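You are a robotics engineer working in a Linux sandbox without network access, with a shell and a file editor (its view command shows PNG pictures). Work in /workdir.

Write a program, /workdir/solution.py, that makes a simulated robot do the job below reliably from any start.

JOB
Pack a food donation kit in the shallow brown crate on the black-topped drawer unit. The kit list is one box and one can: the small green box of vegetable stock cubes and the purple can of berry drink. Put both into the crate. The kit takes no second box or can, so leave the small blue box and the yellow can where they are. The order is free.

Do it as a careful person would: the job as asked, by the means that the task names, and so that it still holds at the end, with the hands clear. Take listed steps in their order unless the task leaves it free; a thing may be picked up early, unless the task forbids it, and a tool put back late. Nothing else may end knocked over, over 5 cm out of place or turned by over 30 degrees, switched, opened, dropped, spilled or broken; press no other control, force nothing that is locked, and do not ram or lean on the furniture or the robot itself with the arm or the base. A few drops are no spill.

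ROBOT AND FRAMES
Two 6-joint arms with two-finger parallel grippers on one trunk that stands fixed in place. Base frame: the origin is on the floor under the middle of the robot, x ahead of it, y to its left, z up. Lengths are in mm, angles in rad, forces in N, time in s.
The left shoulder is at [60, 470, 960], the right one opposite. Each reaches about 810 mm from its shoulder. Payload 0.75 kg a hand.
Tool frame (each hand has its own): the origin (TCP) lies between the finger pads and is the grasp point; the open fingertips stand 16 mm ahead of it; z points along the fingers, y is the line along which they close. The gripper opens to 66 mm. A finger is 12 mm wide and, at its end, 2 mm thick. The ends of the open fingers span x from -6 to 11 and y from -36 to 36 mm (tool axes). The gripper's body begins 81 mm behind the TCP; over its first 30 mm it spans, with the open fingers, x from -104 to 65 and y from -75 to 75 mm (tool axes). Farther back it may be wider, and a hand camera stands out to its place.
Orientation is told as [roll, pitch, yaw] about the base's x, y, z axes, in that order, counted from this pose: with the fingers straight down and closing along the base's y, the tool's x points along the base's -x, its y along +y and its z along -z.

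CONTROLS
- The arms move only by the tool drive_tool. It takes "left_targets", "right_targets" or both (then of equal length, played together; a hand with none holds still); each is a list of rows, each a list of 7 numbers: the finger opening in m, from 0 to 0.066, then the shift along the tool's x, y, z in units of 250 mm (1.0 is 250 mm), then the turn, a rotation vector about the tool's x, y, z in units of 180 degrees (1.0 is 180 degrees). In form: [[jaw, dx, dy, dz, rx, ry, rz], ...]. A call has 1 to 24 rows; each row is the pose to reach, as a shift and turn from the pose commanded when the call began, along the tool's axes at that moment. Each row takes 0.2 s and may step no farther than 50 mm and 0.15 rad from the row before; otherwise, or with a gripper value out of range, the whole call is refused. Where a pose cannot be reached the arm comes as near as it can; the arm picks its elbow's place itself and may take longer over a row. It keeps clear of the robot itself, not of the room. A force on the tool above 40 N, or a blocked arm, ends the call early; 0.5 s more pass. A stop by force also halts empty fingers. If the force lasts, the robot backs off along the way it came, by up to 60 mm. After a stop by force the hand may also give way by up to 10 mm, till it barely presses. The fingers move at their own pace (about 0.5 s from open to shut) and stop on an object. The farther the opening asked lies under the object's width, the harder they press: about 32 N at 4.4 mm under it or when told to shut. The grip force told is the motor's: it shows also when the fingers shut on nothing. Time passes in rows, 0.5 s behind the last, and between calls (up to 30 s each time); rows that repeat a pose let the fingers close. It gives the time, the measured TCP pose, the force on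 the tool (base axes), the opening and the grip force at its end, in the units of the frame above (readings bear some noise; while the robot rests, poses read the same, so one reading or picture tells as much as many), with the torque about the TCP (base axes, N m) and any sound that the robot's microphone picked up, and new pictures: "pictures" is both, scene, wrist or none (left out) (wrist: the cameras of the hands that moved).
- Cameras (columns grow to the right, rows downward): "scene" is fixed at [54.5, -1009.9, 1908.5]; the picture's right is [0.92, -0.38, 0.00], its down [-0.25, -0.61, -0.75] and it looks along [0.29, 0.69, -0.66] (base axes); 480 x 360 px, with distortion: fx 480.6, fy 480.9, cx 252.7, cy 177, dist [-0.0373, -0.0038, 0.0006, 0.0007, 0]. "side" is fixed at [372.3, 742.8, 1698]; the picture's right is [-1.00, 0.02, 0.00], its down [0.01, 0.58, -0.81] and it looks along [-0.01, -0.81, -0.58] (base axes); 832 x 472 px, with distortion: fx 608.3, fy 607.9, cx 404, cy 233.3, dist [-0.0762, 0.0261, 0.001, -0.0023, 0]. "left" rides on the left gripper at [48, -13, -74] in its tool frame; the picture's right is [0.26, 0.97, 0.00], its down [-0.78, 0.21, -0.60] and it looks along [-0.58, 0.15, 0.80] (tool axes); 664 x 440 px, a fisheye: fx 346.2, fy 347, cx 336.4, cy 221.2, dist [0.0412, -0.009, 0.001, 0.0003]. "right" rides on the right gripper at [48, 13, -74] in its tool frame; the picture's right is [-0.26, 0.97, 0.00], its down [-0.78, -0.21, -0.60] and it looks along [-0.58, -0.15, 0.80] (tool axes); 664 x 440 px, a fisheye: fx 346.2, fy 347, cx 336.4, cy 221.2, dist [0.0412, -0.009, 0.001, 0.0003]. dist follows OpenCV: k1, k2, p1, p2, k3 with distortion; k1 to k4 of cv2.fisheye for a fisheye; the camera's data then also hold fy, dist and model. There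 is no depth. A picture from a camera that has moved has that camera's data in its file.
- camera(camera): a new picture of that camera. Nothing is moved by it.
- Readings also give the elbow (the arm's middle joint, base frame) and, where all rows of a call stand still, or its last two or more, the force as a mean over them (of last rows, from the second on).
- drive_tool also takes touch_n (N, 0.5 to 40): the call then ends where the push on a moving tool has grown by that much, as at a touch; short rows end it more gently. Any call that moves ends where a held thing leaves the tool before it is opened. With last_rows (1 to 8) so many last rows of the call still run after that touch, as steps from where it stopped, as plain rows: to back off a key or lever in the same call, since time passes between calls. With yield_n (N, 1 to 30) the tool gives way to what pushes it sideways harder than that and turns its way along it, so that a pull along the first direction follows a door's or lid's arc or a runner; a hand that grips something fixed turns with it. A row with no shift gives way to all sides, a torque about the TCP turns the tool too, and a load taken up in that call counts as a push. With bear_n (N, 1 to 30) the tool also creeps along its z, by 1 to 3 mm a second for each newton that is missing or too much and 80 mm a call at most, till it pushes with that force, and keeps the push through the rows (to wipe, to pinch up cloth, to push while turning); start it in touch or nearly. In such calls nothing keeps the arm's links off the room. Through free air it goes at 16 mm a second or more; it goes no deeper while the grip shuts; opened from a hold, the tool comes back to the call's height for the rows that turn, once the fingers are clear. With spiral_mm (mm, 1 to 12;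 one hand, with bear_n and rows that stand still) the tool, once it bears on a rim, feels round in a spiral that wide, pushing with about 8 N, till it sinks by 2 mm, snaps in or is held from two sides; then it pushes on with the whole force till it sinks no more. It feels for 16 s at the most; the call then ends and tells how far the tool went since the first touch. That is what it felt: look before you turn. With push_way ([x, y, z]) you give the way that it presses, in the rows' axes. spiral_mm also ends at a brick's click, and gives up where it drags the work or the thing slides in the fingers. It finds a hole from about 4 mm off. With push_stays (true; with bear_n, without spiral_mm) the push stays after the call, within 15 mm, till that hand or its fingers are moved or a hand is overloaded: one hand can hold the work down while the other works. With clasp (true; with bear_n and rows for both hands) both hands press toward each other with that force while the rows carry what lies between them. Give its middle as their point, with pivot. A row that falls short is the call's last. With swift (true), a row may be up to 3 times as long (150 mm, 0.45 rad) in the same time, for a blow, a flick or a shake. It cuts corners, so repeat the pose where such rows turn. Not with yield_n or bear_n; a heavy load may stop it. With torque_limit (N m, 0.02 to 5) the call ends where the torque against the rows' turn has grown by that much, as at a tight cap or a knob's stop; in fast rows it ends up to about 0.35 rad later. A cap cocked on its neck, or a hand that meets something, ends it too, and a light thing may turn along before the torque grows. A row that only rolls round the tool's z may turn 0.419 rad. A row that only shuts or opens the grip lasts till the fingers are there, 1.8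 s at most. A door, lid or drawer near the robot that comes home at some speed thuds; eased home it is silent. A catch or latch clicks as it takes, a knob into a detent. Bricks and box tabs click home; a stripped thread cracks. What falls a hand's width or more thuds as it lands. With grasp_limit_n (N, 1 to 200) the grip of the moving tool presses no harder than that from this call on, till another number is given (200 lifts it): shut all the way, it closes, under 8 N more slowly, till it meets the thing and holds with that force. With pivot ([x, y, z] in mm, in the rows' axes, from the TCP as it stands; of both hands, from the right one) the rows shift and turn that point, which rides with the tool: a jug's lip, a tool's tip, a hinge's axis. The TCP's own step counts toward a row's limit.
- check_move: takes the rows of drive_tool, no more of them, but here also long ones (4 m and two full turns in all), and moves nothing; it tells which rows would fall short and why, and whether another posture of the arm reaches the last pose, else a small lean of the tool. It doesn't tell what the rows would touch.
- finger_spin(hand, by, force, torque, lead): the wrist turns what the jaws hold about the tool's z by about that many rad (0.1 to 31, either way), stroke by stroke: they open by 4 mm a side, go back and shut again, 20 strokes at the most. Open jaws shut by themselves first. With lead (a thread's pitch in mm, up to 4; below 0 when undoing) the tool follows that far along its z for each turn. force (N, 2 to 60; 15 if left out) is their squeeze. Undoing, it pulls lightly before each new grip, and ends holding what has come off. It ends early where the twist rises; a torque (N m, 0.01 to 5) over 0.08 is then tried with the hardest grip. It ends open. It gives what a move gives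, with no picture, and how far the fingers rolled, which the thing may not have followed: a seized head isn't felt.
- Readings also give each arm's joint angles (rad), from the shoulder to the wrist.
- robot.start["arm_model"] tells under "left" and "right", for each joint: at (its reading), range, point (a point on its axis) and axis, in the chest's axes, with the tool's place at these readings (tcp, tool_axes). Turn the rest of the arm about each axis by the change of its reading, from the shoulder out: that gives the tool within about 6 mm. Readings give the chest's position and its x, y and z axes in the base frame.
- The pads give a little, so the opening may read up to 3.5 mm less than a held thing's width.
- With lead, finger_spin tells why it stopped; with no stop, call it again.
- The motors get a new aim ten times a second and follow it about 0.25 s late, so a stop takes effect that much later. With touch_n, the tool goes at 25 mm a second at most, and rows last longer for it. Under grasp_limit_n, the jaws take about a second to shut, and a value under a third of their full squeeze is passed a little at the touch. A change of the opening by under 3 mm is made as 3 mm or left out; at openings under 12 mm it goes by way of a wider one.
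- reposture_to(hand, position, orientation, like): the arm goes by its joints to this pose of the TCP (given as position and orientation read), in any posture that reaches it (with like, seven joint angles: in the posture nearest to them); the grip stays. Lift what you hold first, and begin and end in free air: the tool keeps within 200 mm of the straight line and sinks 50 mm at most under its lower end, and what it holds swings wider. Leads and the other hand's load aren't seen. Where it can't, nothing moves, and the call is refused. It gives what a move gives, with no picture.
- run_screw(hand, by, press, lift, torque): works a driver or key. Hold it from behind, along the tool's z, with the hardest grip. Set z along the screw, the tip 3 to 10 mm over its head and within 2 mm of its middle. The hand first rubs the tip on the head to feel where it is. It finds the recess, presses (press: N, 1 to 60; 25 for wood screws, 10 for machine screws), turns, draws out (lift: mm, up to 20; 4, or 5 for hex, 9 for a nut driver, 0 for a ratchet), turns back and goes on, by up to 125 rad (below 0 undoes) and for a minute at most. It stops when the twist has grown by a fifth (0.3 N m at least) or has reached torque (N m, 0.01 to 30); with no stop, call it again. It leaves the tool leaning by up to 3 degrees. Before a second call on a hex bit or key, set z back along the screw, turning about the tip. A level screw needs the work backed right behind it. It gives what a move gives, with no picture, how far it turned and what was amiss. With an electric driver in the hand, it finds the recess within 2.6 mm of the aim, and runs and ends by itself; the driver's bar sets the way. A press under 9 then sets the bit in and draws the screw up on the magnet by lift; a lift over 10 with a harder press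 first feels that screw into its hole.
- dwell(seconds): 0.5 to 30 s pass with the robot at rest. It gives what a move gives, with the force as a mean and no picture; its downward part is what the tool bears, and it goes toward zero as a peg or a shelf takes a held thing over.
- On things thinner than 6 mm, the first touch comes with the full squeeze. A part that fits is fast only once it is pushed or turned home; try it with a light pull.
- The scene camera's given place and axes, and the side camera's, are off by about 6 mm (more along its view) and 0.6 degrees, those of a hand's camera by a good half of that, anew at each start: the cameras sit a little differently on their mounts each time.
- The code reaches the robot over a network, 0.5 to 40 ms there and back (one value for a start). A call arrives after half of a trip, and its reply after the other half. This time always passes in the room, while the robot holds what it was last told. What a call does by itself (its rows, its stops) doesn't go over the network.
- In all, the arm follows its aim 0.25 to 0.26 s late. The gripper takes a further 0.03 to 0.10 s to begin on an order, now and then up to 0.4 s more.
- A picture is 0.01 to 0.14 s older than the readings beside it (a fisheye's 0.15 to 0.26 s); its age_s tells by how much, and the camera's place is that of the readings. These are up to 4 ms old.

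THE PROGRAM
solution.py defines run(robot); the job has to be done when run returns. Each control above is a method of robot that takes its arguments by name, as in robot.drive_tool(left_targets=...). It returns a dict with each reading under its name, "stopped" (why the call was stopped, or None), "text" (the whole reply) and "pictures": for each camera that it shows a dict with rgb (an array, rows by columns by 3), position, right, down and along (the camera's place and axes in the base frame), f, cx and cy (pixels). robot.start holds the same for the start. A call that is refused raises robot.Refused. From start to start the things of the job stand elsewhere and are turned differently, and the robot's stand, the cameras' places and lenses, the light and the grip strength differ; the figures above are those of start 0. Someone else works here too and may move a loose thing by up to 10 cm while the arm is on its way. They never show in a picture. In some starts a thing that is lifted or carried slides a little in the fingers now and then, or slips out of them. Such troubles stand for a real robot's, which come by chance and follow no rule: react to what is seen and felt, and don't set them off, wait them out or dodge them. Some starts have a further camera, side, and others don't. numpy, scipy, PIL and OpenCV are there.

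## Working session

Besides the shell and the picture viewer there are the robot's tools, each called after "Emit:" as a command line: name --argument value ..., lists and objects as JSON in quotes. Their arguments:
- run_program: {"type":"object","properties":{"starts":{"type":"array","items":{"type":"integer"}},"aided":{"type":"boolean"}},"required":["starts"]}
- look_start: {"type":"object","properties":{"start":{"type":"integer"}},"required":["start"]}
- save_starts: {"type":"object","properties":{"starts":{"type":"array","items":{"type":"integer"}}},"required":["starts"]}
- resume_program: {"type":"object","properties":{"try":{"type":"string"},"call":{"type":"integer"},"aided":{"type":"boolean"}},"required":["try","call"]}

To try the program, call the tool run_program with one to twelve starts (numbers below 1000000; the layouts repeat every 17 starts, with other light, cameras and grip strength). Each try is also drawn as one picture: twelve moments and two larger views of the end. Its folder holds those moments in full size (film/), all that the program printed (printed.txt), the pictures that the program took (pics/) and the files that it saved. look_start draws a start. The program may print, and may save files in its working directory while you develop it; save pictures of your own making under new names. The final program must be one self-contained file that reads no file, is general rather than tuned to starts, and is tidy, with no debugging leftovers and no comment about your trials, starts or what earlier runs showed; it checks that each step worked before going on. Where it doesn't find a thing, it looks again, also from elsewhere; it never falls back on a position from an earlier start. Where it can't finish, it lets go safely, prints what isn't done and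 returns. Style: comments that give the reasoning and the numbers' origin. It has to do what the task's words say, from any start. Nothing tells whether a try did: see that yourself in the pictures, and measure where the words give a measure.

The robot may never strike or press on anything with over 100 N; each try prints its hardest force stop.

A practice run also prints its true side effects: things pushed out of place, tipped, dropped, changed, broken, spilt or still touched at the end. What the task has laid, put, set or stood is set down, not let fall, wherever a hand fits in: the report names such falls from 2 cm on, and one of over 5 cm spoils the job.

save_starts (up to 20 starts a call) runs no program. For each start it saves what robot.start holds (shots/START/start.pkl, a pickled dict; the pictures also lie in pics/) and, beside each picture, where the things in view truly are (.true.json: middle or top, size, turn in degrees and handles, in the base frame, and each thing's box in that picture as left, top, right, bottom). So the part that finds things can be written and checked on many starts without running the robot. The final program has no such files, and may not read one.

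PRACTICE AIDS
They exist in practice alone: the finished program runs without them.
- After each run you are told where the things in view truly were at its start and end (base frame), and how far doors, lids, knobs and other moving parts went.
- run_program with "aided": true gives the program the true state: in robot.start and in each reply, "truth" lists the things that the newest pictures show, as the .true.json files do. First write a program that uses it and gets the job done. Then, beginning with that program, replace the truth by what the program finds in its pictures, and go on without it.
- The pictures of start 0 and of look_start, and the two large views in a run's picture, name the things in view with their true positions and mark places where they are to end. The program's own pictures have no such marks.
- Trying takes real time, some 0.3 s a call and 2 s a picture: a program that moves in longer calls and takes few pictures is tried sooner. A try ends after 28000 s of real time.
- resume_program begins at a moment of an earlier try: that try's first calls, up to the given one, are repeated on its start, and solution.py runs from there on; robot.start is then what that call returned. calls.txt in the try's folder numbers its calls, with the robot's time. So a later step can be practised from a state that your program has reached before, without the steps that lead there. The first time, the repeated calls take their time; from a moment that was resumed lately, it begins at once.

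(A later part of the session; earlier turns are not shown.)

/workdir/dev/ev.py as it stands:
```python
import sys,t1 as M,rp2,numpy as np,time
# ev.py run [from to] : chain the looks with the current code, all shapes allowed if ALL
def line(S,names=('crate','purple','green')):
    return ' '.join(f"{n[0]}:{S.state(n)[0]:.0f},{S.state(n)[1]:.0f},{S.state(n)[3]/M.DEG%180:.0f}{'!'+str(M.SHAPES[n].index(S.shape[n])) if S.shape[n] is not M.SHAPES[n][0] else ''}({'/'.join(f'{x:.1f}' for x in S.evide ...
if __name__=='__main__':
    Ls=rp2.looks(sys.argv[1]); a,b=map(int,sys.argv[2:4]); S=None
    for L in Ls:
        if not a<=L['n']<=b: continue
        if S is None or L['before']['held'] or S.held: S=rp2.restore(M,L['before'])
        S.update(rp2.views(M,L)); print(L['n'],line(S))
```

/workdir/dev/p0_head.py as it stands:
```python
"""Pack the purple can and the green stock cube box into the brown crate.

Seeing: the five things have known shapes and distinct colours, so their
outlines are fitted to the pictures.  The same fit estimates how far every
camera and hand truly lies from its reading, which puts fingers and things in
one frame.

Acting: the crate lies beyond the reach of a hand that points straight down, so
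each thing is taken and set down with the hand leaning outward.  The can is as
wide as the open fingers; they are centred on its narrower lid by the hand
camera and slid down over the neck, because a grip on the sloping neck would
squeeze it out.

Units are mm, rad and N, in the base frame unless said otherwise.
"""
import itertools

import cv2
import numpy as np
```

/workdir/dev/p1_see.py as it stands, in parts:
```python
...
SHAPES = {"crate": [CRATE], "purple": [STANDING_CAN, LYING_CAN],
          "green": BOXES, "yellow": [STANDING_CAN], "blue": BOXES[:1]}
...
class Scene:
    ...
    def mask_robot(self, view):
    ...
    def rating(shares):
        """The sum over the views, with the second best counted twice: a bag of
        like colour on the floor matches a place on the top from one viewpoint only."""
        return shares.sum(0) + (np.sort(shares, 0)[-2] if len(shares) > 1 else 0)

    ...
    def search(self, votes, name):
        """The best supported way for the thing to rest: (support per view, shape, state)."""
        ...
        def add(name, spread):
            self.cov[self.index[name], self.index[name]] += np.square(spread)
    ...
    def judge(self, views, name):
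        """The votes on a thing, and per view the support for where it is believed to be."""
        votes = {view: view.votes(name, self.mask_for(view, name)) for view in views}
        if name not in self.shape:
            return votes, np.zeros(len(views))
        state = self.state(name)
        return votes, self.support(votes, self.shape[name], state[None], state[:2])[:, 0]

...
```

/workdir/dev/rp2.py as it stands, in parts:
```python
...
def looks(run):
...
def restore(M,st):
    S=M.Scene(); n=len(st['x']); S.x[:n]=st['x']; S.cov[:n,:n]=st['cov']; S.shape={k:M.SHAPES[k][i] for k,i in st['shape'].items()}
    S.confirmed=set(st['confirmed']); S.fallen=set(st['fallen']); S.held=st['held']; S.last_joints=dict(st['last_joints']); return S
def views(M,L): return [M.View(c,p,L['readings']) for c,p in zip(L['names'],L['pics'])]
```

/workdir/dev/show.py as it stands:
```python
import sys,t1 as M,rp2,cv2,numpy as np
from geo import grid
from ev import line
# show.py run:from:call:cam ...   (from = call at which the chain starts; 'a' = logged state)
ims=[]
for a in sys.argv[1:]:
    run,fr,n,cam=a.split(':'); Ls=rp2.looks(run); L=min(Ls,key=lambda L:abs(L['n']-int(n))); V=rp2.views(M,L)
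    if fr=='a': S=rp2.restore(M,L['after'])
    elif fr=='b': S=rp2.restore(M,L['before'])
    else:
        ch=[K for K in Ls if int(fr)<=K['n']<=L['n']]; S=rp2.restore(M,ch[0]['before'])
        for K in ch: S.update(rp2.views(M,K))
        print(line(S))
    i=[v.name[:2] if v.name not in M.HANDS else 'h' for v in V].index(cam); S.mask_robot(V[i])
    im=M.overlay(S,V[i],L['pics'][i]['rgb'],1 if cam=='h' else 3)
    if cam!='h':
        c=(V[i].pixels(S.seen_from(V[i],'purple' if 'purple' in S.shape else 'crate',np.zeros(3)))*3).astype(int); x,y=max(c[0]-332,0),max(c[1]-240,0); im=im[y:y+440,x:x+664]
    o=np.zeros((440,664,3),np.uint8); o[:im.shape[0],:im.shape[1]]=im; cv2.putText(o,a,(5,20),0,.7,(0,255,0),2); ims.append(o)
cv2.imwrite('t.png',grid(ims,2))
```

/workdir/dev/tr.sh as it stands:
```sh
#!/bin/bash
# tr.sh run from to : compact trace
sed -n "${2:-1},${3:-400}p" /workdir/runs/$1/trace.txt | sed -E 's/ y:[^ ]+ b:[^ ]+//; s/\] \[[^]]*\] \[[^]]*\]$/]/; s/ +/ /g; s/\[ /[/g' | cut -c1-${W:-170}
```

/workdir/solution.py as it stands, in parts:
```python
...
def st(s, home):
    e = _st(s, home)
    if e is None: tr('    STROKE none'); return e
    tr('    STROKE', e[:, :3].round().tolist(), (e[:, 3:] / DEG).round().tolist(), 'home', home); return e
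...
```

```bash
cd /workdir/dev; W=200 ./tr.sh 020_start41 1 75
```

```text
 LOOK c:451,409,87(1.1/0.0/0.9/0.6) p:401,47,-1(0.3/0.0/0.0/0.5) g:392,186,-32(0.9/0.0/0.8/0.7) [-1.2 3.2 -0. ]
 1 t= 5.0 find/travel n=19 -> [353.5 110.3 1149.8] -50 10 1 e=[0.5 3.5 0.2] F=[-12.5 16.3 -14. ] w=66.0 g=0.2 
 LOOK c:449,409,87(0.2/0.9/1.2) p:401,44,-1(0.5/0.3/0.0) g:390,184,-29(0.5/0.9/0.4) [3.6 8.3 -0.9]
 GRASP purple 228 [401.1 44.2 963.3] [-51.3 35. 0. ] 66.0 58
 6 t= 9.5 take/open/grip n= 3 -> [354.7 116.4 1149.8] -50 10 0 e=[0.6 2.5 0.2] F=[-8.1 11.2 -8.7] w=66.0 g=0.1 
 7 t= 11.1 take/travel n= 5 -> [348.1 110.9 1098.1] -51 33 1 e=[2.6 -2.7 -12.4] F=[10.4 -13.1 5.8] w=66.0 g=0.1 
 LOOK c:450,410,87(0.0/0.8) p:401,45,-7(0.8/0.3) g:391,185,-30(0.1/0.9) [3.8 8.5 -0.2]
 11 t= 13.6 take n= 3 -> [366.3 85.3 1069.6] -51 37 -0 e=[-1.6 0.1 3.7] F=[-1.2 -1.6 6.1] w=66.0 g=0.1 
 12 t= 14.3 take/settle n= 1 -> [369.8 82.3 1053.1] -51 35 -0 e=[-2.4 -0.2 3.7] F=[-0.4 -1.3 6.2] w=66.0 g=0.0 
 LOOK c:451,411,87(0.0/0.8) p:401,45,-7(0.9/0.3) g:390,186,-29(0.0/0.9) [3.7 8.6 -0.5]
 16 t= 17.0 take n= 4 -> [401.3 47.3 1044.4] -51 34 0 e=[-1.5 2.2 -0.9] F=[-10. 13.6 -5.9] w=66.0 g=0.0 
 17 t= 17.8 take/settle n= 1 -> [401.6 45.6 1046.4] -51 35 0 e=[-0.6 2.7 -2.8] F=[-7.6 8.9 -0.7] w=66.0 g=0.0 
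 18 t= 20.5 take n=11 -> [403. 42.7 969.3] -51 36 -0 e=[1.7 0.4 3.2] F=[0.5 -0.9 6.4] w=66.0 g=0.1 
 19 t= 21.4 take/settle n= 1 -> [400.6 46.2 960.6] -51 35 -0 e=[1.6 1.5 0.5] F=[2.1 -2. 5.5] w=66.0 g=0.0 
 20 t= 22.7 take/grip n= 3 -> [400.7 46.2 960.5] -51 35 -0 e=[1.7 1.5 0.4] F=[-1.1 1.9 4.1] w=64.8 g=33.4 
 21 t= 24.4 bring/carry n= 5 -> [400.9 47.1 988.4] -51 31 0 e=[0.2 0.9 -32.4] F=[2.9 -2.2 -11.2] w=65.6 g=0.6 
 22 t= 27.0 bring/carry n=22 -> [394.3 163.3 1049.9] -37 33 1 e=[16.1 -281.8 -37.3] F=[4.2 -4.3 5.5] w=0.0 g=25.9 STOP stopped in row 8 (left hand): the held thing left the tool; the commanded pose is
 23 t= 28.4 back_off/open/grip n= 3 -> [394.3 163.3 1049.7] -37 33 1 e=[0. 0. -0.2] F=[2.4 -2.5 3.7] w=20.0 g=0.1 
 24 t= 29.1 back_off/withdraw n= 1 -> [394.2 163.3 1049.7] -37 33 1 e=[-0.1 0. 0. ] F=[2.9 -2. 2. ] w=20.0 g=0.1 
 25 t= 30.9 back_off/withdraw n= 6 -> [355.9 190.4 1114.7] -37 32 1 e=[1.6 -2.1 -10.2] F=[2.7 -1.9 -7. ] w=20.0 g=0.0 
 26 t= 32.4 back_off/open/grip n= 3 -> [355.9 190.8 1116.2] -37 32 1 e=[1.6 -1.6 -8.8] F=[2.3 -2.1 -7.4] w=66.0 g=0.1 
 27 t= 34.2 find/travel n= 6 -> [348.2 204.7 1158.2] -42 6 -0 e=[-2. 1. 2.6] F=[-10.9 9.4 -12.2] w=66.0 g=0.1 
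 LOOK c:449,410,87(0.6/1.1/1.2) p:396,89,-6!1(0.6/0.3/0.0) g:391,185,-30(0.7/0.3/0.5) [3.9 7.5 -2.7]
 GRASP purple 114 [395.7 89.5 932.8] [-5.6 20. 0. ] 66.0 28
 32 t= 38.4 take/open/grip n= 3 -> [347.3 204.1 1160.9] -43 5 -0 e=[-1.8 0.9 3.3] F=[-9. 6.7 -8.7] w=66.0 g=0.0 
 33 t= 40.4 take/travel n= 7 -> [344.2 98.5 1072.6] -6 20 0 e=[-2.1 4.2 3.5] F=[-7. 14.6 -6. ] w=66.0 g=0.0 
 LOOK c:450,410,87(0.4/0.8) p:395,90,-5!1(0.5/0.3) g:389,185,-29(1.1/0.2) [-2.8 9.4 -0.6]
 37 t= 43.1 take n= 4 -> [370.6 89.1 1010.5] -5 20 -1 e=[-1.4 -0. 10.8] F=[-0.2 -1.2 8.1] w=66.0 g=0.1 
 38 t= 43.9 take/settle n= 1 -> [370.4 91.3 1001.2] -5 20 -0 e=[-0.6 -1.1 8.9] F=[0.5 -1.4 7.1] w=66.0 g=0.1 
 LOOK c:450,410,87(0.1/0.8) p:397,90,-6!1(0.7/0.2) g:389,186,-30(1.0/-0.0) [-2.6 8.8 -0.3]
 42 t= 48.0 take n=10 -> [398. 85.1 949.8] -6 21 -1 e=[0.2 -5.4 25.6] F=[-2.8 -5.4 22.8] w=66.0 g=0.4 
 43 t= 49.1 take/settle n= 1 -> [399.2 84.3 950.1] -6 22 -1 e=[2.3 -10.7 43.3] F=[1.9 -2.9 2.8] w=66.0 g=0.0 STOP stopped in row 1 (left hand): the force on the tool passed its limit at 41 N (the read
 44 t= 50.2 back_off/withdraw n= 3 -> [398.8 85.3 959. ] -6 21 -1 e=[-0.5 1. -11.2] F=[-1.9 2.4 -7.7] w=66.0 g=0.1 
 45 t= 51.8 back_off/withdraw n= 5 -> [367.5 89.8 1018. ] -6 21 0 e=[1.3 -0. -15.7] F=[1.9 -0.8 -8.8] w=66.0 g=0.1 
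 46 t= 52.9 back_off/open/grip n= 3 -> [367.3 89.8 1018.8] -6 21 0 e=[1.1 -0. -14.9] F=[2.6 -1.8 -7.4] w=66.0 g=0.1 
 47 t= 55.7 find/travel n=11 -> [348.2 145.3 1141.6] -48 9 0 e=[2.1 -1.9 -7.9] F=[-2.3 0.1 -8.8] w=66.0 g=0.0 
 LOOK c:449,410,87(0.3/1.0/1.2) p:400,88,-4!1(0.4/0.3/0.1) g:390,185,-29(0.8/0.6/0.7) [6.6 7.4 -0.9]
 GRASP purple 114 [399.6 88.4 932.4] [-4.5 20. 0. ] 66.0 28
 52 t= 59.8 take/open/grip n= 3 -> [341.2 152.2 1142.5] -49 10 -1 e=[1.8 -1.4 -5.7] F=[-0.6 -0.1 -5.7] w=66.0 g=0.1 
 53 t= 63.0 take/travel n=13 -> [348.5 95.2 1073.1] -5 20 -0 e=[-1.7 2.9 4.4] F=[-8.2 16.5 -7.3] w=66.0 g=0.1 
 LOOK c:449,410,87(0.4/0.8) p:401,89,-4!1(0.6/0.3) g:389,185,-29(1.1/0.4) [-3. 10.1 -0.8]
 57 t= 65.7 take n= 4 -> [377. 88.1 1007.6] -4 20 -0 e=[0.1 0.3 9.3] F=[0.4 -1.9 5.5] w=66.0 g=0.0 
 LOOK c:450,410,87(0.1/0.7) p:401,89,-6!1(0.7/0.2) g:389,186,-30(1.1/0.0) [-3.3 9.2 0.5]
 61 t= 69.8 take n=10 -> [400.3 84.3 948.7] -6 22 -1 e=[-0.5 -4.5 25. ] F=[-3.6 -3.5 24.8] w=66.0 g=0.2 
 62 t= 70.5 take/settle n= 1 -> [401.4 83.7 948.8] -7 22 -1 e=[-0.4 -9.9 41.6] F=[-6.9 -5.2 35.4] w=66.0 g=0.6 
 63 t= 71.6 take/settle n= 1 -> [401.3 83.5 949.1] -7 22 -1 e=[-0.4 -15.5 58.4] F=[0. -1.9 0.1] w=66.0 g=0.1 STOP stopped in row 1 (left hand): the force on the tool passed its limit at 45 N (the read
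 64 t= 72.8 back_off/withdraw n= 3 -> [400.5 84.8 956.3] -7 21 -0 e=[-0.8 1.3 -12.9] F=[-1. 1.7 -7.3] w=66.0 g=0.0 
 65 t= 74.3 back_off/withdraw n= 5 -> [371.1 89.3 1017.8] -7 21 0 e=[2.6 0.2 -15.1] F=[2. -1.9 -8. ] w=66.0 g=0.1 
 66 t= 75.5 back_off/open/grip n= 3 -> [371. 89.6 1018.4] -7 21 0 e=[2.5 0.5 -14.5] F=[3.8 -2.2 -8.1] w=66.0 g=0.1 
 67 t= 78.4 find/travel n=11 -> [350.3 145.8 1139.9] -48 9 -0 e=[0.5 -0.7 -9.6] F=[-1.6 1.7 -8.5] w=66.0 g=0.1 
 LOOK c:448,410,87(0.3/1.0/1.2) p:403,88,-4!1(0.4/0.2/0.1) g:390,185,-29(0.8/0.6/0.7) [5.7 7.3 -0.4]
 GRASP purple 115 [402.8 88.3 932.3] [-4.4 20. 0. ] 66.0 28
 72 t= 82.5 take/open/grip n= 3 -> [343.3 152.1 1141.2] -49 10 -1 e=[0.5 -0.3 -7.5] F=[-1.8 1.2 -6.7] w=66.0 g=0.1 
 73 t= 85.7 take/travel n=13 -> [351.8 94.7 1072.5] -5 20 -0 e=[-1.6 2.6 4. ] F=[-8. 15.1 -7.5] w=66.0 g=0.0 
 LOOK c:449,410,87(0.4/0.7) p:404,87,-3!1(0.4/0.3) g:390,186,-29(1.1/0.5) [-3.4 10.3 -0.2]
 77 t= 88.5 take n= 4 -> [378.4 85.6 1007.1] -3 20 -0 e=[-1.1 -0.3 8.5] F=[0.6 -1.6 6.1] w=66.0 g=0.0 
 LOOK c:449,410,87(0.1/0.7) p:404,88,-2!1(0.6/0.2) g:390,186,-30(1.1/0.0) [-3.9 9.3 0.6]
 81 t= 92.4 take n=10 -> [402.8 83.4 948.6] -2 21 -1 e=[-1.8 -4.5 24.3] F=[-6.9 1.8 19.2] w=66.0 g=0.1 
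 82 t= 93.1 take/settle n= 1 -> [404.6 82.9 948.4] -2 22 -1 e=[-0.8 -9.2 40.7] F=[-10.4 1.6 31.6] w=66.0 g=0.1 
 83 t= 94.2 take/settle n= 1 -> [404.5 82.6 948.9] -2 22 -1 e=[0.1 -14.2 57.6] F=[1.1 -1.7 -0.9] w=66.0 g=0.1 STOP stopped in row 1 (left hand): the force on the tool passed its limit at 40 N (the rea
 84 t= 95.3 back_off/withdraw n= 3 -> [404.2 83. 958.6] -2 21 -1 e=[-0.3 0.4 -10.4] F=[-2.7 4.1 -7.7] w=66.0 g=0.1 
 85 t= 96.9 back_off/withdraw n= 5 -> [372.5 86. 1017.3] -2 21 -0 e=[0.9 -0.1 -15.4] F=[1.8 -1.5 -8.3] w=66.0 g=0.1 
 86 t= 98.0 back_off/open/grip n= 3 -> [372.6 86.4 1018.3] -2 21 -0 e=[1. 0.3 -14.4] F=[3.2 -1.9 -7.9] w=66.0 g=0.0 
 87 t=101.2 find/travel n=13 -> [354.2 142.7 1137.8] -48 9 -0 e=[2.1 -2.1 -11.8] F=[0.3 -2.5 -7.8] w=66.0 g=0.0 
 LOOK c:448,410,87(0.3/0.9/1.2) p:405,87,-1!1(0.4/0.3/0.1) g:390,185,-29(0.8/0.7/0.6) [6.2 7.4 -0.5]
 GRASP purple 117 [405.4 87.5 932.1] [-0.7 25. 0. ] 66.0 28
 92 t=105.3 take/open/grip n= 3 -> [345.7 150.5 1140.6] -49 10 -1 e=[1.3 -1. -8. ] F=[-0.1 -0.8 -7. ] w=66.0 g=0.0 
 93 t=108.5 take/travel n=13 -> [343.5 91.5 1068. ] -1 25 -1 e=[-0.6 3.3 4.6] F=[-7. 15.3 -7.4] w=66.0 g=0.1 
 LOOK c:449,410,87(0.4/0.8) p:405,87,3!1(0.5/0.4) g:389,186,-29(1.1/0.5) [-3.4 10.5 0.2]
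 97 t=111.2 take n= 4 -> [372.5 82.2 1005. ] 3 25 -0 e=[-1.7 -0.1 9.6] F=[-0.6 -2.1 5.9] w=66.0 g=0.1 
 98 t=112.0 take/settle n= 1 -> [374.3 85.1 998.4] 3 25 0 e=[-0.9 -0.3 8. ] F=[1. -2.5 6.5] w=66.0 g=0.1 
 LOOK c:450,410,87(0.1/0.9) p:405,87,4!1(0.4/0.3) g:389,187,-30(1.1/0.1) [-3.6 9.5 1.8]
102 t=115.7 take n= 9 -> [403. 83.7 937.5] 4 25 -0 e=[-2.6 -2.7 11.7] F=[-0.4 -2. 7.8] w=66.0 g=0.0 
103 t=116.6 take/settle n= 1 -> [404.9 85.1 931.6] 4 25 -0 e=[-2.4 -4.3 11.3] F=[-2.8 -0.6 6.9] w=66.0 g=0.1 
104 t=117.9 take/grip n= 3 -> [405.1 85.3 931.1] 4 25 -0 e=[-2.1 -4.1 10.8] F=[-4.1 3.5 5.8] w=63.4 g=33.2 
```

```bash
cd /workdir/dev; W=200 ./tr.sh 020_start42 1 52
```

```text
 LOOK c:697,-105,43(0.7/0.4/0.0/1.1) p:300,-222,1(0.3/0.1/0.0/0.3) g:320,-135,-46(0.5/0.9/0.0/1.0) [0. 0. 0.]
 1 t= 3.8 find/travel n=13 -> [261.6 -264.1 1153.2] 46 5 -0 e=[3.5 0.7 -2.3] F=[10.6 8. 10.8] w=65.9 g=0.1 
 LOOK c:698,-105,43(0.8/0.7/1.2) p:300,-222,0(0.3/0.3/0.3) g:320,-135,-46(0.7/0.6/0.6) [-0.1 -1.9 -3.8]
 GRASP purple 275 [299.9 -222.5 973.2] [25.9 45. 0. ] 66.0 68
 6 t= 8.1 take/open/grip n= 3 -> [261.4 -264.6 1152.4] 46 2 -1 e=[3. 0.6 -2.8] F=[7.8 5.8 7.9] w=65.9 g=0.0 
 7 t= 10.5 take/travel n= 9 -> [201.8 -269.1 1093.1] 26 45 -0 e=[0.5 1.2 0.3] F=[0.7 7.6 6.9] w=65.9 g=0.0 
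 LOOK c:700,-107,43(0.6/0.7) p:302,-224,-1(0.6/0.3) g:322,-136,-46(0.9/0.5) [-8.2 3.3 -6.7]
 11 t= 13.1 take n= 4 -> [246.5 -251.7 1049.6] 26 46 1 e=[-0.6 -0.4 6.2] F=[-3. 1.8 7.4] w=65.9 g=0.0 
 12 t= 13.8 take/settle n= 1 -> [248.2 -250.3 1042.4] 26 45 -0 e=[-0.2 -0.7 5.3] F=[-2.8 -0.4 5.9] w=65.9 g=0.0 
 LOOK c:701,-108,43(0.3/0.7) p:285,-198,-2(0.7/0.2) g:322,-137,-46(0.4/0.5) [-5. 4.3 -7.7]
 16 t= 15.9 back_off/withdraw n= 1 -> [245.4 -250.6 1040.5] 26 44 -1 e=[0.3 -0.4 -0.2] F=[1.1 -1. -2.6] w=65.9 g=0.1 
 17 t= 18.0 back_off/withdraw n= 8 -> [187.2 -277.2 1099.5] 26 44 -2 e=[-1.1 0.1 -5.4] F=[3.8 1.5 -8.3] w=65.9 g=0.1 
 18 t= 19.1 back_off/open/grip n= 3 -> [187. -277.5 1100. ] 27 44 -2 e=[-1.3 -0.1 -4.9] F=[3.5 1.8 -8.1] w=65.9 g=0.1 
 19 t= 21.5 find/travel n= 9 -> [245.6 -245.4 1154.4] 50 6 -0 e=[-1.6 -1.2 -1.2] F=[-7.7 -7.3 -11.8] w=65.9 g=0.0 
 LOOK c:702,-107,43(0.8/0.7/1.2) p:287,-198,-3(0.3/0.2/0.2) g:324,-137,-45(0.4/0.5/0.2) [-2. -4.9 -4.5]
 GRASP purple 279 [286.7 -198.2 973. ] [50.2 45. 0. ] 66.0 68
 24 t= 25.8 take/open/grip n= 3 -> [250.5 -253.3 1152.4] 47 3 -3 e=[-1.1 -0.6 0.3] F=[-5.9 -5.5 -7.7] w=65.9 g=0.0 
 25 t= 28.3 take/travel n=10 -> [215.8 -282.1 1093.3] 50 45 -0 e=[-0.6 0.3 0.6] F=[2.7 5.7 8.2] w=65.9 g=0.1 
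 LOOK c:702,-108,43(0.5/0.7) p:286,-198,-3(0.7/0.2) g:323,-137,-44(0.1/0.5) [0.4 -2.6 -5.5]
 29 t= 30.9 take n= 4 -> [247.5 -246.7 1048.2] 50 46 -0 e=[-1. -2.1 5.1] F=[0.5 -0.7 7.8] w=65.9 g=0.1 
 LOOK c:703,-108,43(0.1/0.7) p:287,-199,-4(0.8/0.3) g:323,-137,-43(0.1/0.5) [0.6 1.4 -4.9]
 33 t= 33.7 take n= 5 -> [284.3 -200.3 1041.3] 51 44 0 e=[-3.3 -3.4 -2.6] F=[-7.3 -7.3 -4. ] w=65.9 g=0.0 
 34 t= 36.0 take n= 9 -> [291.7 -195.5 981.2] 50 46 0 e=[1.6 -0.1 5.6] F=[1. 0.2 7.5] w=65.9 g=0.1 
 35 t= 36.7 take/settle n= 1 -> [288.1 -198.8 972.7] 50 45 -0 e=[2.9 -0.1 5.3] F=[5.4 -1.2 7.4] w=65.9 g=0.1 
 36 t= 38.0 take/grip n= 3 -> [287.3 -198.7 972. ] 50 45 -0 e=[2.1 0. 4.6] F=[-3.3 -1.9 1.3] w=64.4 g=23.7 
 37 t= 40.0 bring/carry n= 7 -> [287. -199.4 1048.3] 50 43 -0 e=[-0.4 -0.8 -13.8] F=[0.7 2.1 -10.4] w=65.2 g=0.0 
 38 t= 41.4 bring/carry n=20 -> [305.8 -198.4 1069.6] 49 45 -1 e=[-369.6 -40.6 -38.5] F=[-0.5 -2.1 -0.9] w=0.0 g=18.2 STOP stopped in row 2 (right hand): the held thing left the tool; the commanded po
 39 t= 42.7 back_off/open/grip n= 3 -> [305.6 -198.1 1069.6] 49 45 -0 e=[-0.2 0.3 0. ] F=[1.2 1.6 3.2] w=20.0 g=0.1 
 40 t= 43.4 back_off/withdraw n= 1 -> [305.6 -198.1 1069.6] 49 45 -0 e=[0. 0. 0.] F=[0.9 1. 3.1] w=20.0 g=0.1 
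 41 t= 45.5 back_off/withdraw n= 8 -> [263.4 -244.5 1125.1] 49 44 -0 e=[0. 1.5 -7.8] F=[0.9 1.3 -9.5] w=20.0 g=0.0 
 42 t= 47.0 back_off/open/grip n= 3 -> [263.8 -245. 1127.2] 49 45 -0 e=[0.4 1. -5.7] F=[0.5 3.9 -7.2] w=65.7 g=0.0 
 43 t= 48.9 find/travel n= 7 -> [264.7 -244.3 1156.3] 48 6 0 e=[-1.1 -1.6 0.7] F=[-7.5 -8.2 -12. ] w=65.7 g=0.0 
 LOOK c:702,-108,43(0.8/0.7/1.1) p:- g:338,-120,-75(0.9/0.6/0.5) [-0.1 -5.3 -4.3]
 48 t= 52.3 find/travel n= 6 -> [336.3 -312.9 1156.1] 30 5 -0 e=[-2.8 -0.1 0.5] F=[-11. -5.5 -12.3] w=65.7 g=0.0 
 LOOK c:702,-108,43(0.8/0.7/1.2) p:- g:338,-119,-75(0.9/0.6/1.0) [0.1 -5.4 -3.7]
 53 t= 57.2 find/travel n=15 -> [568.5 -184. 1096.8] 29 34 0 e=[-1.7 -1.4 -2.1] F=[-19.5 -9.7 -9.4] w=65.7 g=0.0 
 LOOK c:702,-109,43(0.8/0.7/0.8) p:- g:338,-119,-74(0.0/0.6/1.0) [-0.2 -3.3 -4. ]
 58 t= 61.9 find/travel n=14 -> [334.7 -141.7 1144.4] 50 3 0 e=[4.3 5.1 -11.2] F=[-1.3 -2.5 -10.3] w=65.7 g=0.1 
 LOOK c:703,-109,43(0.6/0.7/1.0) p:- g:339,-120,-75(0.8/0.6/1.0) [-2.4 -2.9 -3.8]
 63 t= 67.3 find/travel n=17 -> [475.9 -405.5 1154.1] 9 5 1 e=[-0.6 0.8 -1.4] F=[-17.8 -1.3 -14.7] w=65.7 g=0.0 
 LOOK c:703,-109,43(0.2/0.8/1.3) p:- g:339,-120,-74(0.0/0.6/1.0) [-0.4 -5.5 -4.1]
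 68 t= 71.8 find/travel n=13 -> [256.7 -359.8 1154.9] 29 5 0 e=[4.8 2.1 -0.6] F=[9.3 3.6 8.3] w=65.7 g=0.1 
 LOOK c:703,-109,43(0.8/0.7/1.3) p:- g:339,-120,-74(0.0/0.6/1.0) [1.4 -8.8 -2.5]
 73 t= 75.0 find/travel n= 6 -> [337.5 -315.3 1154.7] 30 5 1 e=[-1.7 -2.5 -0.8] F=[-10.7 -6.3 -12.4] w=65.7 g=0.0 
 LOOK c:703,-109,43(0.9/0.7/1.2) p:- g:340,-120,-75(0.9/0.6/1.0) [0.2 -7. -3. ]
 78 t= 79.9 find/travel n=15 -> [567.8 -184.3 1095.9] 29 34 0 e=[-2.3 -1.7 -2.9] F=[-20. -11.5 -9.1] w=65.7 g=0.2 
 LOOK c:703,-109,43(0.8/0.7/0.9) p:- g:340,-120,-75(0.0/0.6/1.0) [-0.4 -4.6 -3.9]
 83 t= 84.6 find/travel n=14 -> [334.5 -141.7 1140.8] 50 3 0 e=[4. 5.1 -14.7] F=[-0.4 -1.6 -9.8] w=65.7 g=0.1 
 LOOK c:704,-110,43(0.6/0.7/1.0) p:- g:340,-120,-75(0.8/0.6/1.0) [-2.9 -3.9 -3.6]
 88 t= 90.0 find/travel n=17 -> [475. -406.2 1155. ] 9 5 0 e=[-1.5 0.1 -0.5] F=[-18.9 -1.6 -16.1] w=65.7 g=0.0 
 LOOK c:704,-109,43(0.2/0.7/1.3) p:- g:340,-120,-74(0.0/0.6/1.0) [-1.1 -6. -3.9]
 93 t= 94.5 find/travel n=13 -> [255. -360.7 1155.3] 29 5 0 e=[3. 1.2 -0.2] F=[8.1 2.7 6.7] w=65.7 g=0.1 
```

View /workdir/runs/020_start41/film.png

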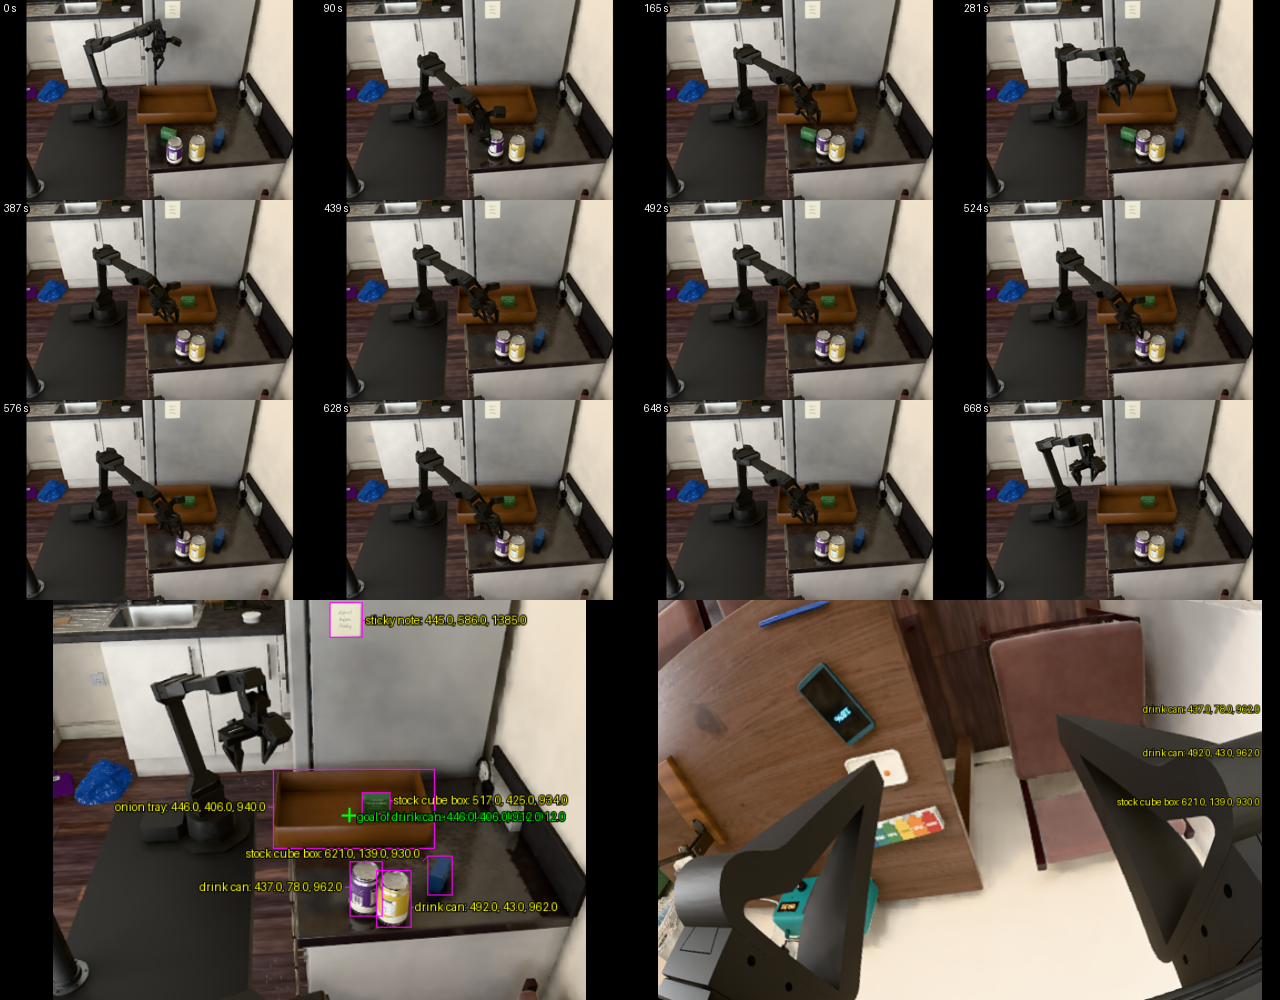

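```bash
cd /workdir/dev; W=150 ./tr.sh 020_start41 76 130 | grep -v "back_off\|open/grip"; python show.py 020_start41:a:31:h 020_start41:a:31:sc 020_start41:a:36:h 020_start41:a:41:h
```

```text
105 t=121.1 bring/carry n=14 -> [406.8 86.4 1048.5] 4 24 1 e=[1.7 1.1 -72.8] F=[2. -2.2 0.9] w=0.0 g=25.3 STOP stopped in row 11 (left hand): the held
110 t=130.1 find/travel n=15 -> [357.4 140.5 1138.3] -48 9 0 e=[2.2 -3. -11.2] F=[-0.3 -3.3 -7.2] w=66.0 g=0.0 
 LOOK c:448,410,87(0.3/0.9/1.2) p:450,82,28!1(0.7/0.3/0.2) g:389,184,-29(0.8/1.1/0.6) [6.7 5.5 -0.3]
 GRASP purple 4946 [450.5 81.7 940.2] [27.7 15. -24. ] 66.0 35
116 t=138.8 take/travel n=19 -> [393.3 114.2 1062.6] 28 15 -23 e=[2.6 -0.5 -5.5] F=[10.4 -12.4 5.9] w=66.0 g=0.1 
 LOOK c:447,411,87(0.3/0.8) p:450,83,29!1(0.6/0.3) g:389,185,-29(1.0/1.1) [-5.9 4.2 2.4]
120 t=141.5 take n= 4 -> [417.4 100.3 1022.7] 30 15 -26 e=[1.4 0.9 10.6] F=[1. -0.5 7. ] w=66.0 g=0.0 
121 t=142.2 take/settle n= 1 -> [418.2 98. 1020.3] 29 15 -26 e=[0.8 -0. 24.4] F=[-5.6 7. 11.5] w=66.0 g=0.1 
122 t=143.1 take/settle n= 1 -> [419.2 94.7 1019.5] 29 15 -26 e=[1.1 -4.2 37.5] F=[-11.5 12.5 13.2] w=66.0 g=0.2 
123 t=143.8 take/settle n= 1 -> [419.1 94.7 1019.5] 29 15 -26 e=[1.3 -8.4 50.5] F=[-6.1 4.4 25.1] w=66.0 g=0.3 
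124 t=144.6 take/settle n= 1 -> [419.3 95.4 1019.6] 29 15 -26 e=[1.8 -12. 63.6] F=[-10. 7.7 31. ] w=66.0 g=0.1 
 LOOK c:447,410,87(0.2/0.7) p:448,85,27!1(0.8/0.3) g:390,185,-29(0.8/0.9) [-6.7 4.5 3.5]
128 t=146.9 take n= 1 -> [421.9 94.7 1019.4] 29 16 -26 e=[6.1 -20.5 76.5] F=[4.7 -4.5 1.7] w=66.0 g=0.1 STOP stopped in row 1 (left hand): the force o
132 t=154.9 find/travel n=19 -> [378.7 152.1 1144.9] -44 15 -0 e=[-3. 0.7 2.7] F=[-10.6 9.6 -10.3] w=66.0 g=0.0 
 LOOK c:447,410,87(0.3/1.0/1.2) p:449,84,25!1(0.6/0.3/0.0) g:388,185,-29(0.4/1.0/0.5) [5.1 5.5 -2. ]
 GRASP purple 3107 [448.7 84. 940.4] [25.3 15. -24. ] 66.0 35
138 t=163.4 take/travel n=19 -> [390.5 119.4 1062.7] 25 14 -23 e=[0.1 -0.1 -5.8] F=[11. -11. 5.2] w=66.0 g=0.1 
 LOOK c:446,411,87(0.3/0.8) p:448,84,26!1(0.6/0.3) g:388,185,-29(1.0/1.0) [-5.5 5. 2. ]
142 t=166.1 take n= 4 -> [414.6 102.5 1021.1] 26 16 -26 e=[-2.9 0.3 8.5] F=[0.5 -0.6 6.7] w=66.0 g=0.1 
143 t=166.9 take/settle n= 1 -> [415.9 100.4 1019.8] 26 15 -26 e=[-4.6 -1.4 21.7] F=[-11.1 8.8 9.2] w=66.0 g=0.1 
144 t=167.6 take/settle n= 1 -> [417.3 98.5 1019.4] 26 15 -26 e=[-5.1 -5. 34.6] F=[-14.1 11.2 16.3] w=66.0 g=0.5 
145 t=168.4 take/settle n= 1 -> [418.2 98.1 1019.6] 26 15 -26 e=[-4.6 -9. 47.5] F=[-17.6 14.1 19. ] w=66.0 g=0.4 
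146 t=169.1 take/settle n= 1 -> [418.5 98.3 1019.6] 26 16 -26 e=[-3.8 -12.9 60.4] F=[-10.3 2.7 34.2] w=66.0 g=0.3 
 LOOK c:447,411,87(0.1/0.7) p:447,86,27!1(0.8/0.3) g:389,185,-29(0.9/0.9) [-5.8 5.5 3.1]
150 t=171.5 take n= 1 -> [418.9 97.7 1019. ] 26 16 -26 e=[-1.3 -19.2 72.6] F=[1.3 -3.8 2.8] w=66.0 g=0.2 STOP stopped in row 1 (left hand): the force 
154 t=179.6 find/travel n=19 -> [379. 153.5 1145.4] -45 15 0 e=[-1.5 1.4 3.2] F=[-10.8 11.8 -11.5] w=66.0 g=0.1 
 LOOK c:446,411,87(0.3/1.0/1.2) p:448,85,26!1(0.6/0.3/0.0) g:388,185,-29(0.4/1.1/0.5) [5.7 4.8 -2.3]
 GRASP purple 2733 [447.8 85.1 940.6] [25.6 15. -24. ] 66.0 35
160 t=188.0 take/travel n=19 -> [391.2 119.6 1062.5] 25 14 -23 e=[2. -0.7 -6.2] F=[9.8 -12.3 6.4] w=66.0 g=0.0 
 LOOK c:446,411,87(0.3/0.8) p:447,85,26!1(0.6/0.3) g:388,185,-29(1.0/1.1) [-4.9 4.6 1.6]
164 t=190.8 take n= 4 -> [414.6 104.4 1021.7] 26 16 -25 e=[-0.3 0.6 8.7] F=[-0.5 -1.1 7.4] w=66.0 g=0.0 
165 t=191.6 take/settle n= 1 -> [415.7 101.8 1020.8] 26 16 -26 e=[-1.4 -0.8 22.8] F=[-10.1 10.5 10.6] w=66.0 g=0.0 
166 t=192.4 take/settle n= 1 -> [417.3 99.2 1020.8] 26 15 -26 e=[-0.8 -4.8 36.9] F=[-13.3 12.9 13.2] w=66.0 g=0.2 
167 t=193.1 take/settle n= 1 -> [417.5 98.8 1020.6] 26 15 -26 e=[-0.2 -9.3 50.8] F=[-7. 3.1 28.1] w=66.0 g=0.1 
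168 t=193.9 take/settle n= 1 -> [417.5 99.1 1020.4] 26 15 -26 e=[0.4 -13.4 64.4] F=[-10.8 6.6 32.8] w=66.0 g=0.3 
 LOOK c:446,411,87(0.1/0.7) p:447,85,26!1(0.8/0.3) g:388,185,-29(0.9/0.9) [-4.9 5.1 2.7]
172 t=196.3 take n= 1 -> [417.2 98.9 1020.2] 26 16 -26 e=[1.4 -17.5 77.9] F=[3.9 -5.2 4.3] w=66.0 g=0.0 STOP stopped in row 1 (left hand): the force o
176 t=204.3 find/travel n=19 -> [377.8 152.4 1145. ] -45 15 -0 e=[-2.5 1.1 2.8] F=[-12.4 11.4 -11.9] w=66.0 g=0.1 
 LOOK c:446,411,87(0.3/1.0/1.2) p:447,83,27!1(0.5/0.3/0.0) g:387,185,-30(0.4/1.1/0.5) [5.4 4.8 -2.5]
```

View /workdir/dev/t.png

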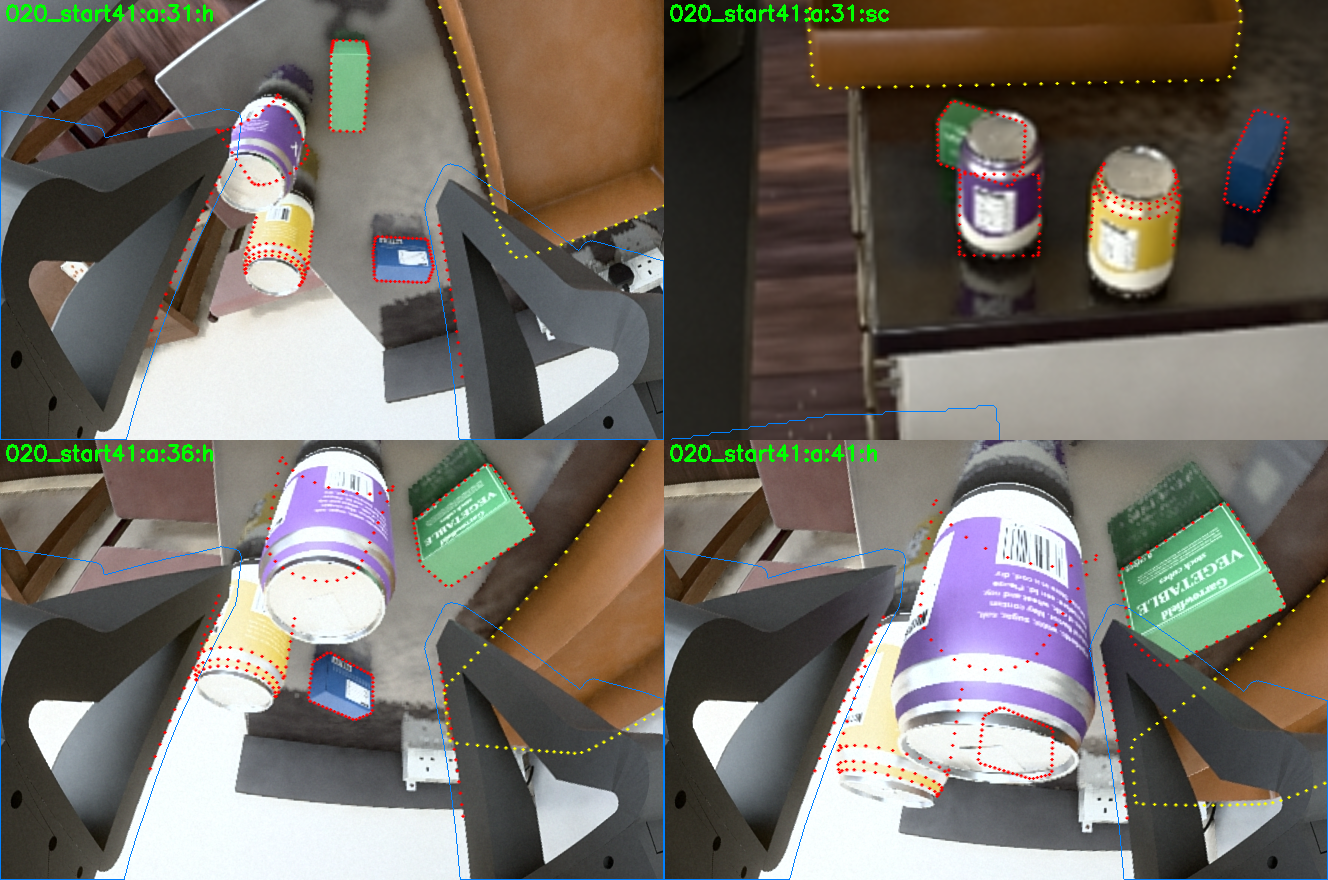

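```bash
cd /workdir/dev; cat rp2.py t1.py | head -80; ls ../runs | tr '\n' ' '; du -sh ../runs; df -h /workdir | tail -1
```

```text
"""looks(run): replay a run with its own solution.py and return per look (state before, views' raw data, call no)."""
import pickle,os,copy,io,contextlib,numpy as np
def looks(run):
    d=f'/workdir/runs/{run}'; cache=d+'/looks.pkl'
    log=pickle.load(open(d+'/log.pkl','rb'))
    if not os.path.exists(cache):
        src=open(d+'/solution.py').read(); noside='NOSIDE = True' in src
        G={}; exec(src.split('# ======== development harness')[0],G)
        class Fake:
            class Refused(Exception): pass
            def __init__(s):
                s.start=dict(log[0][2]); s.n=0
                if noside: s.start['pictures']={k:v for k,v in s.start['pictures'].items() if k!='side'}
            def __getattr__(s,name):
                def call(**kw):
                    s.n+=1; assert log[s.n][0]==name,(s.n,name); return log[s.n][2]
                return call
        F=Fake(); out=[]; upd=G['Scene'].update
        def snap(S): return dict(x=S.x.copy(),cov=S.cov.copy(),shape={n:G['SHAPES'][n].index(s) for n,s in S.shape.items()},confirmed=set(S.confirmed),fallen=set(S.fallen),held=S.held,last_joints=dict(S.last_joints))
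        def u(S,views):
            b=snap(S); upd(S,views); out.append(dict(before=b,after=snap(S),names=[v.name for v in views],n=F.n))
        G['Scene'].update=u
        with contextlib.redirect_stdout(io.StringIO()):
            try: G['run'](F)
            except (AssertionError,IndexError) as e: print('replay ended',e)
        pickle.dump(out,open(cache,'wb'))
    out=pickle.load(open(cache,'rb'))
    for L in out:
        k=len(L['names']); n=L['n']
        if n==0: L['readings']=log[0][2]; L['pics']=[log[0][2]['pictures'][c] for c in L['names']]
        else: L['readings']=log[n-k][2]; L['pics']=[log[n-k+1+i][2]['pictures'][c] for i,c in enumerate(L['names'])]
    return out
def restore(M,st):
    S=M.Scene(); n=len(st['x']); S.x[:n]=st['x']; S.cov[:n,:n]=st['cov']; S.shape={k:M.SHAPES[k][i] for k,i in st['shape'].items()}
    S.confirmed=set(st['confirmed']); S.fallen=set(st['fallen']); S.held=st['held']; S.last_joints=dict(st['last_joints']); return S
def views(M,L): return [M.View(c,p,L['readings']) for c,p in zip(L['names'],L['pics'])]
import sys,time
from geo import load,named,grid,np,cv2
exec(open('p0_head.py').read()+open('p1_see.py').read()+open('p2_kin.py').read())
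def overlay(S,v,rgb,sc=1):
    im=cv2.resize(rgb[:,:,::-1].copy(),None,fx=sc,fy=sc,interpolation=cv2.INTER_CUBIC)
    for c in cv2.findContours(v.hidden,cv2.RETR_LIST,cv2.CHAIN_APPROX_NONE)[0]: cv2.polylines(im,[(c*sc).astype(np.int32)],True,(255,128,0),1)
    for n in list(S.shape)+([-1,1] if v.name in HANDS else []):
        m,o=S.to_camera(v,n)
        P=v.pixels((S.shape[n].outline(-o@m.T)[0] if n in S.shape else PAD_EDGE)@m+o)
        for q in P:
            if np.abs(q).max()<2000: cv2.circle(im,tuple((((q+.5)*sc-.5)*16).astype(int)),16,(0,0,255) if n!='crate' else (0,255,255),-1,cv2.LINE_AA,4)
    return im
def errs(S,N):
    out=[]
    for n in THINGS:
        if n not in S.shape: out.append(f'{n[0]}:--------'); continue
        s=S.state(n); t=N[n]; e=s[:2]-t['centre'][:2]
        out.append(f"{n[0]}:{e[0]:4.0f}{e[1]:4.0f}"+('' if n in('purple','yellow') else f"{wrap(s[3]/DEG-t['yaw'],180):4.0f}d")+('' if S.shape[n] is SHAPES[n][0] else '!!')+f"({sum(S.evidence[n].values()):.1f})")
    return ' '.join(out)
if __name__=='__main__':
    ims=[]; cams=sys.argv[1].split(',')
    for s in eval(sys.argv[2]):
        d,T=load(s); N=named(T,d); t0=time.time(); h='left' if s%17==7 else 'right'
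        V=[View(c,d['pictures'][c],d) for c in [h if c=='hand' else c for c in cams]]
        S=Scene(); S.update(V)
        e=S.state(h)
        print(f'{s:2d}',errs(S,N),e[:3].round(0),(e[3:]/DEG),S.state(h+' mount'),f'{time.time()-t0:.1f}s')
        ims+=[overlay(S,v,d['pictures'][v.name]['rgb']) for v in V]
    cv2.imwrite('t.png',grid(ims[:9],3))
002_start0 003_start0 006_start15 006_start16 006_start3 006_start5 006_start6 006_start7 007_start0 008_start1 008_start2 008_start3 008_start4 008_start5 008_start6 008_start7 008_start8 009_start10 009_start11 009_start12 009_start13 009_start7 009_start9 010_start14 010_start15 010_start16 010_start17 010_start18 010_start19 010_start20 010_start21 010_start22 010_start23 010_start24 010_start25 011_start1 011_start16 011_start2 011_start3 012_start2 013_start10 013_start11 013_start12 013_start2 013_start4 013_start5 013_start6 013_start8 014_start0 015_start0 015_start3 015_start7 016_start11 016_start13 016_start24 016_start7 016_start8 016_start9 017_start11 017_start14 017_start15 017_start18 017_start5 017_start7 018_start5 019_start26 019_start27 019_start28 019_start29 019_start30 019_start31 019_start32 019_start33 019_start34 019_start35 019_start36 019_start37 020_start38 020_start39 020_start40 020_start41 020_start42 020_start43 020_start44 020_start45 020_start46 020_start47 020_start48 020_start49 4.8G	../runs
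/dev/vda        252G  7.5G   74G  10% /
```

```bash
cd /workdir/dev; cat > sh1.py <<'E'
# per look: best support for each of the can's shapes
import sys,t1 as M,rp2,numpy as np
from ev import line
np.set_printoptions(precision=2,suppress=True,linewidth=200)
def both(S,V,name='purple'):
    for v in V: S.mask_robot(v)
    votes,sh=S.judge(V,name); out=[]; keep=M.SHAPES[name]; S.fallen.add(name)
    for shp in keep:
        M.SHAPES[name]=[keep[0],shp] if 0 else [shp]
        try: out.append(S.search(votes,name))
        finally: M.SHAPES[name]=keep
    return sh,out
if __name__=='__main__':
    for L in rp2.looks(sys.argv[1]):
        if not int(sys.argv[2])<=L['n']<=int(sys.argv[3]) or L['after']['held']: continue
        S=rp2.restore(M,L['after']); V=rp2.views(M,L); sh,o=both(S,V)
        print(L['n'],L['after']['shape'].get('purple'),sh,'|',' | '.join(f"{a} {S.rating(a):.2f} {None if st is None else st[:2].round()}" for a,_,st in o))
E
python sh1.py 020_start41 0 160
```

```text
0 0 [0.3  0.   0.   0.52] | [0.35 0.   0.   0.5 ] 1.19 [399.  48.] | [ 0.31  0.   -0.    0.39] 1.01 [402.  50.]
5 0 [0.5  0.29 0.  ] | [0.47 0.32 0.  ] 1.11 [400.  45.] | [0.57 0.37 0.  ] 1.30 [399.  45.]
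10 0 [0.81 0.33] | [0.77 0.34] 1.45 [399.  45.] | [0.81 0.38] 1.56 [397.  47.]
15 0 [0.87 0.33] | [0.85 0.35] 1.54 [399.  46.] | [0.89 0.31] 1.51 [395.  41.]
31 1 [0.61 0.27 0.03] | [0.55 0.29 0.05] 1.18 [397.  95.] | [0.63 0.37 0.02] 1.39 [395.  97.]
36 1 [0.52 0.27] | [0.59 0.31] 1.20 [397.  97.] | [0.8  0.37] 1.54 [392.  99.]
41 1 [0.68 0.15] | [0.86 0.22] 1.31 [399.  93.] | [0.99 0.13] 1.25 [404.  91.]
51 1 [0.44 0.25 0.11] | [0.51 0.26 0.15] 1.18 [406.  86.] | [0.6  0.3  0.08] 1.28 [407.  85.]
56 1 [0.55 0.34] | [0.55 0.25] 1.06 [407.  87.] | [0.75 0.35] 1.44 [405.  91.]
60 1 [0.71 0.19] | [0.77 0.23] 1.22 [406.  88.] | [0.7  0.27] 1.24 [407.  96.]
71 1 [0.41 0.2  0.11] | [0.48 0.29 0.15] 1.21 [410.  85.] | [0.52 0.28 0.19] 1.28 [407.  87.]
76 1 [0.44 0.33] | [0.48 0.3 ] 1.09 [410.  86.] | [0.69 0.38] 1.44 [409.  95.]
80 1 [0.6 0.2] | [0.73 0.24] 1.22 [409.  86.] | [0.69 0.31] 1.31 [408. 104.]
91 1 [0.42 0.29 0.1 ] | [0.52 0.28 0.17] 1.25 [413.  83.] | [0.44 0.35 0.17] 1.31 [405.  81.]
96 1 [0.51 0.35] | [0.54 0.29] 1.13 [413.  86.] | [0.53 0.41] 1.36 [410.  89.]
101 1 [0.4  0.26] | [0.82 0.25] 1.33 [411.  83.] | [0.64 0.33] 1.31 [410. 101.]
114 1 [0.74 0.27 0.23] | [0.69 0.35 0.3 ] 1.70 [446.  90.] | [0.87 0.26 0.38] 1.90 [447.  83.]
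119 1 [0.62 0.27] | [0.58 0.35] 1.28 [446.  89.] | [0.69 0.39] 1.47 [440.  95.]
127 1 [0.83 0.32] | [0.71 0.36] 1.43 [447.  88.] | [1.02 0.35] 1.72 [456.  96.]
136 1 [0.57 0.31 0.04] | [0.64 0.34 0.03] 1.36 [446.  89.] | [0.8  0.33 0.03] 1.49 [443.  86.]
141 1 [0.58 0.32] | [0.58 0.36] 1.29 [445.  90.] | [0.81 0.34] 1.49 [454.  93.]
149 1 [0.85 0.33] | [0.7  0.38] 1.47 [446.  89.] | [1.02 0.35] 1.72 [455.  96.]
158 1 [0.58 0.32 0.04] | [0.66 0.35 0.04] 1.39 [445.  89.] | [0.75 0.34 0.04] 1.47 [442.  86.]
```

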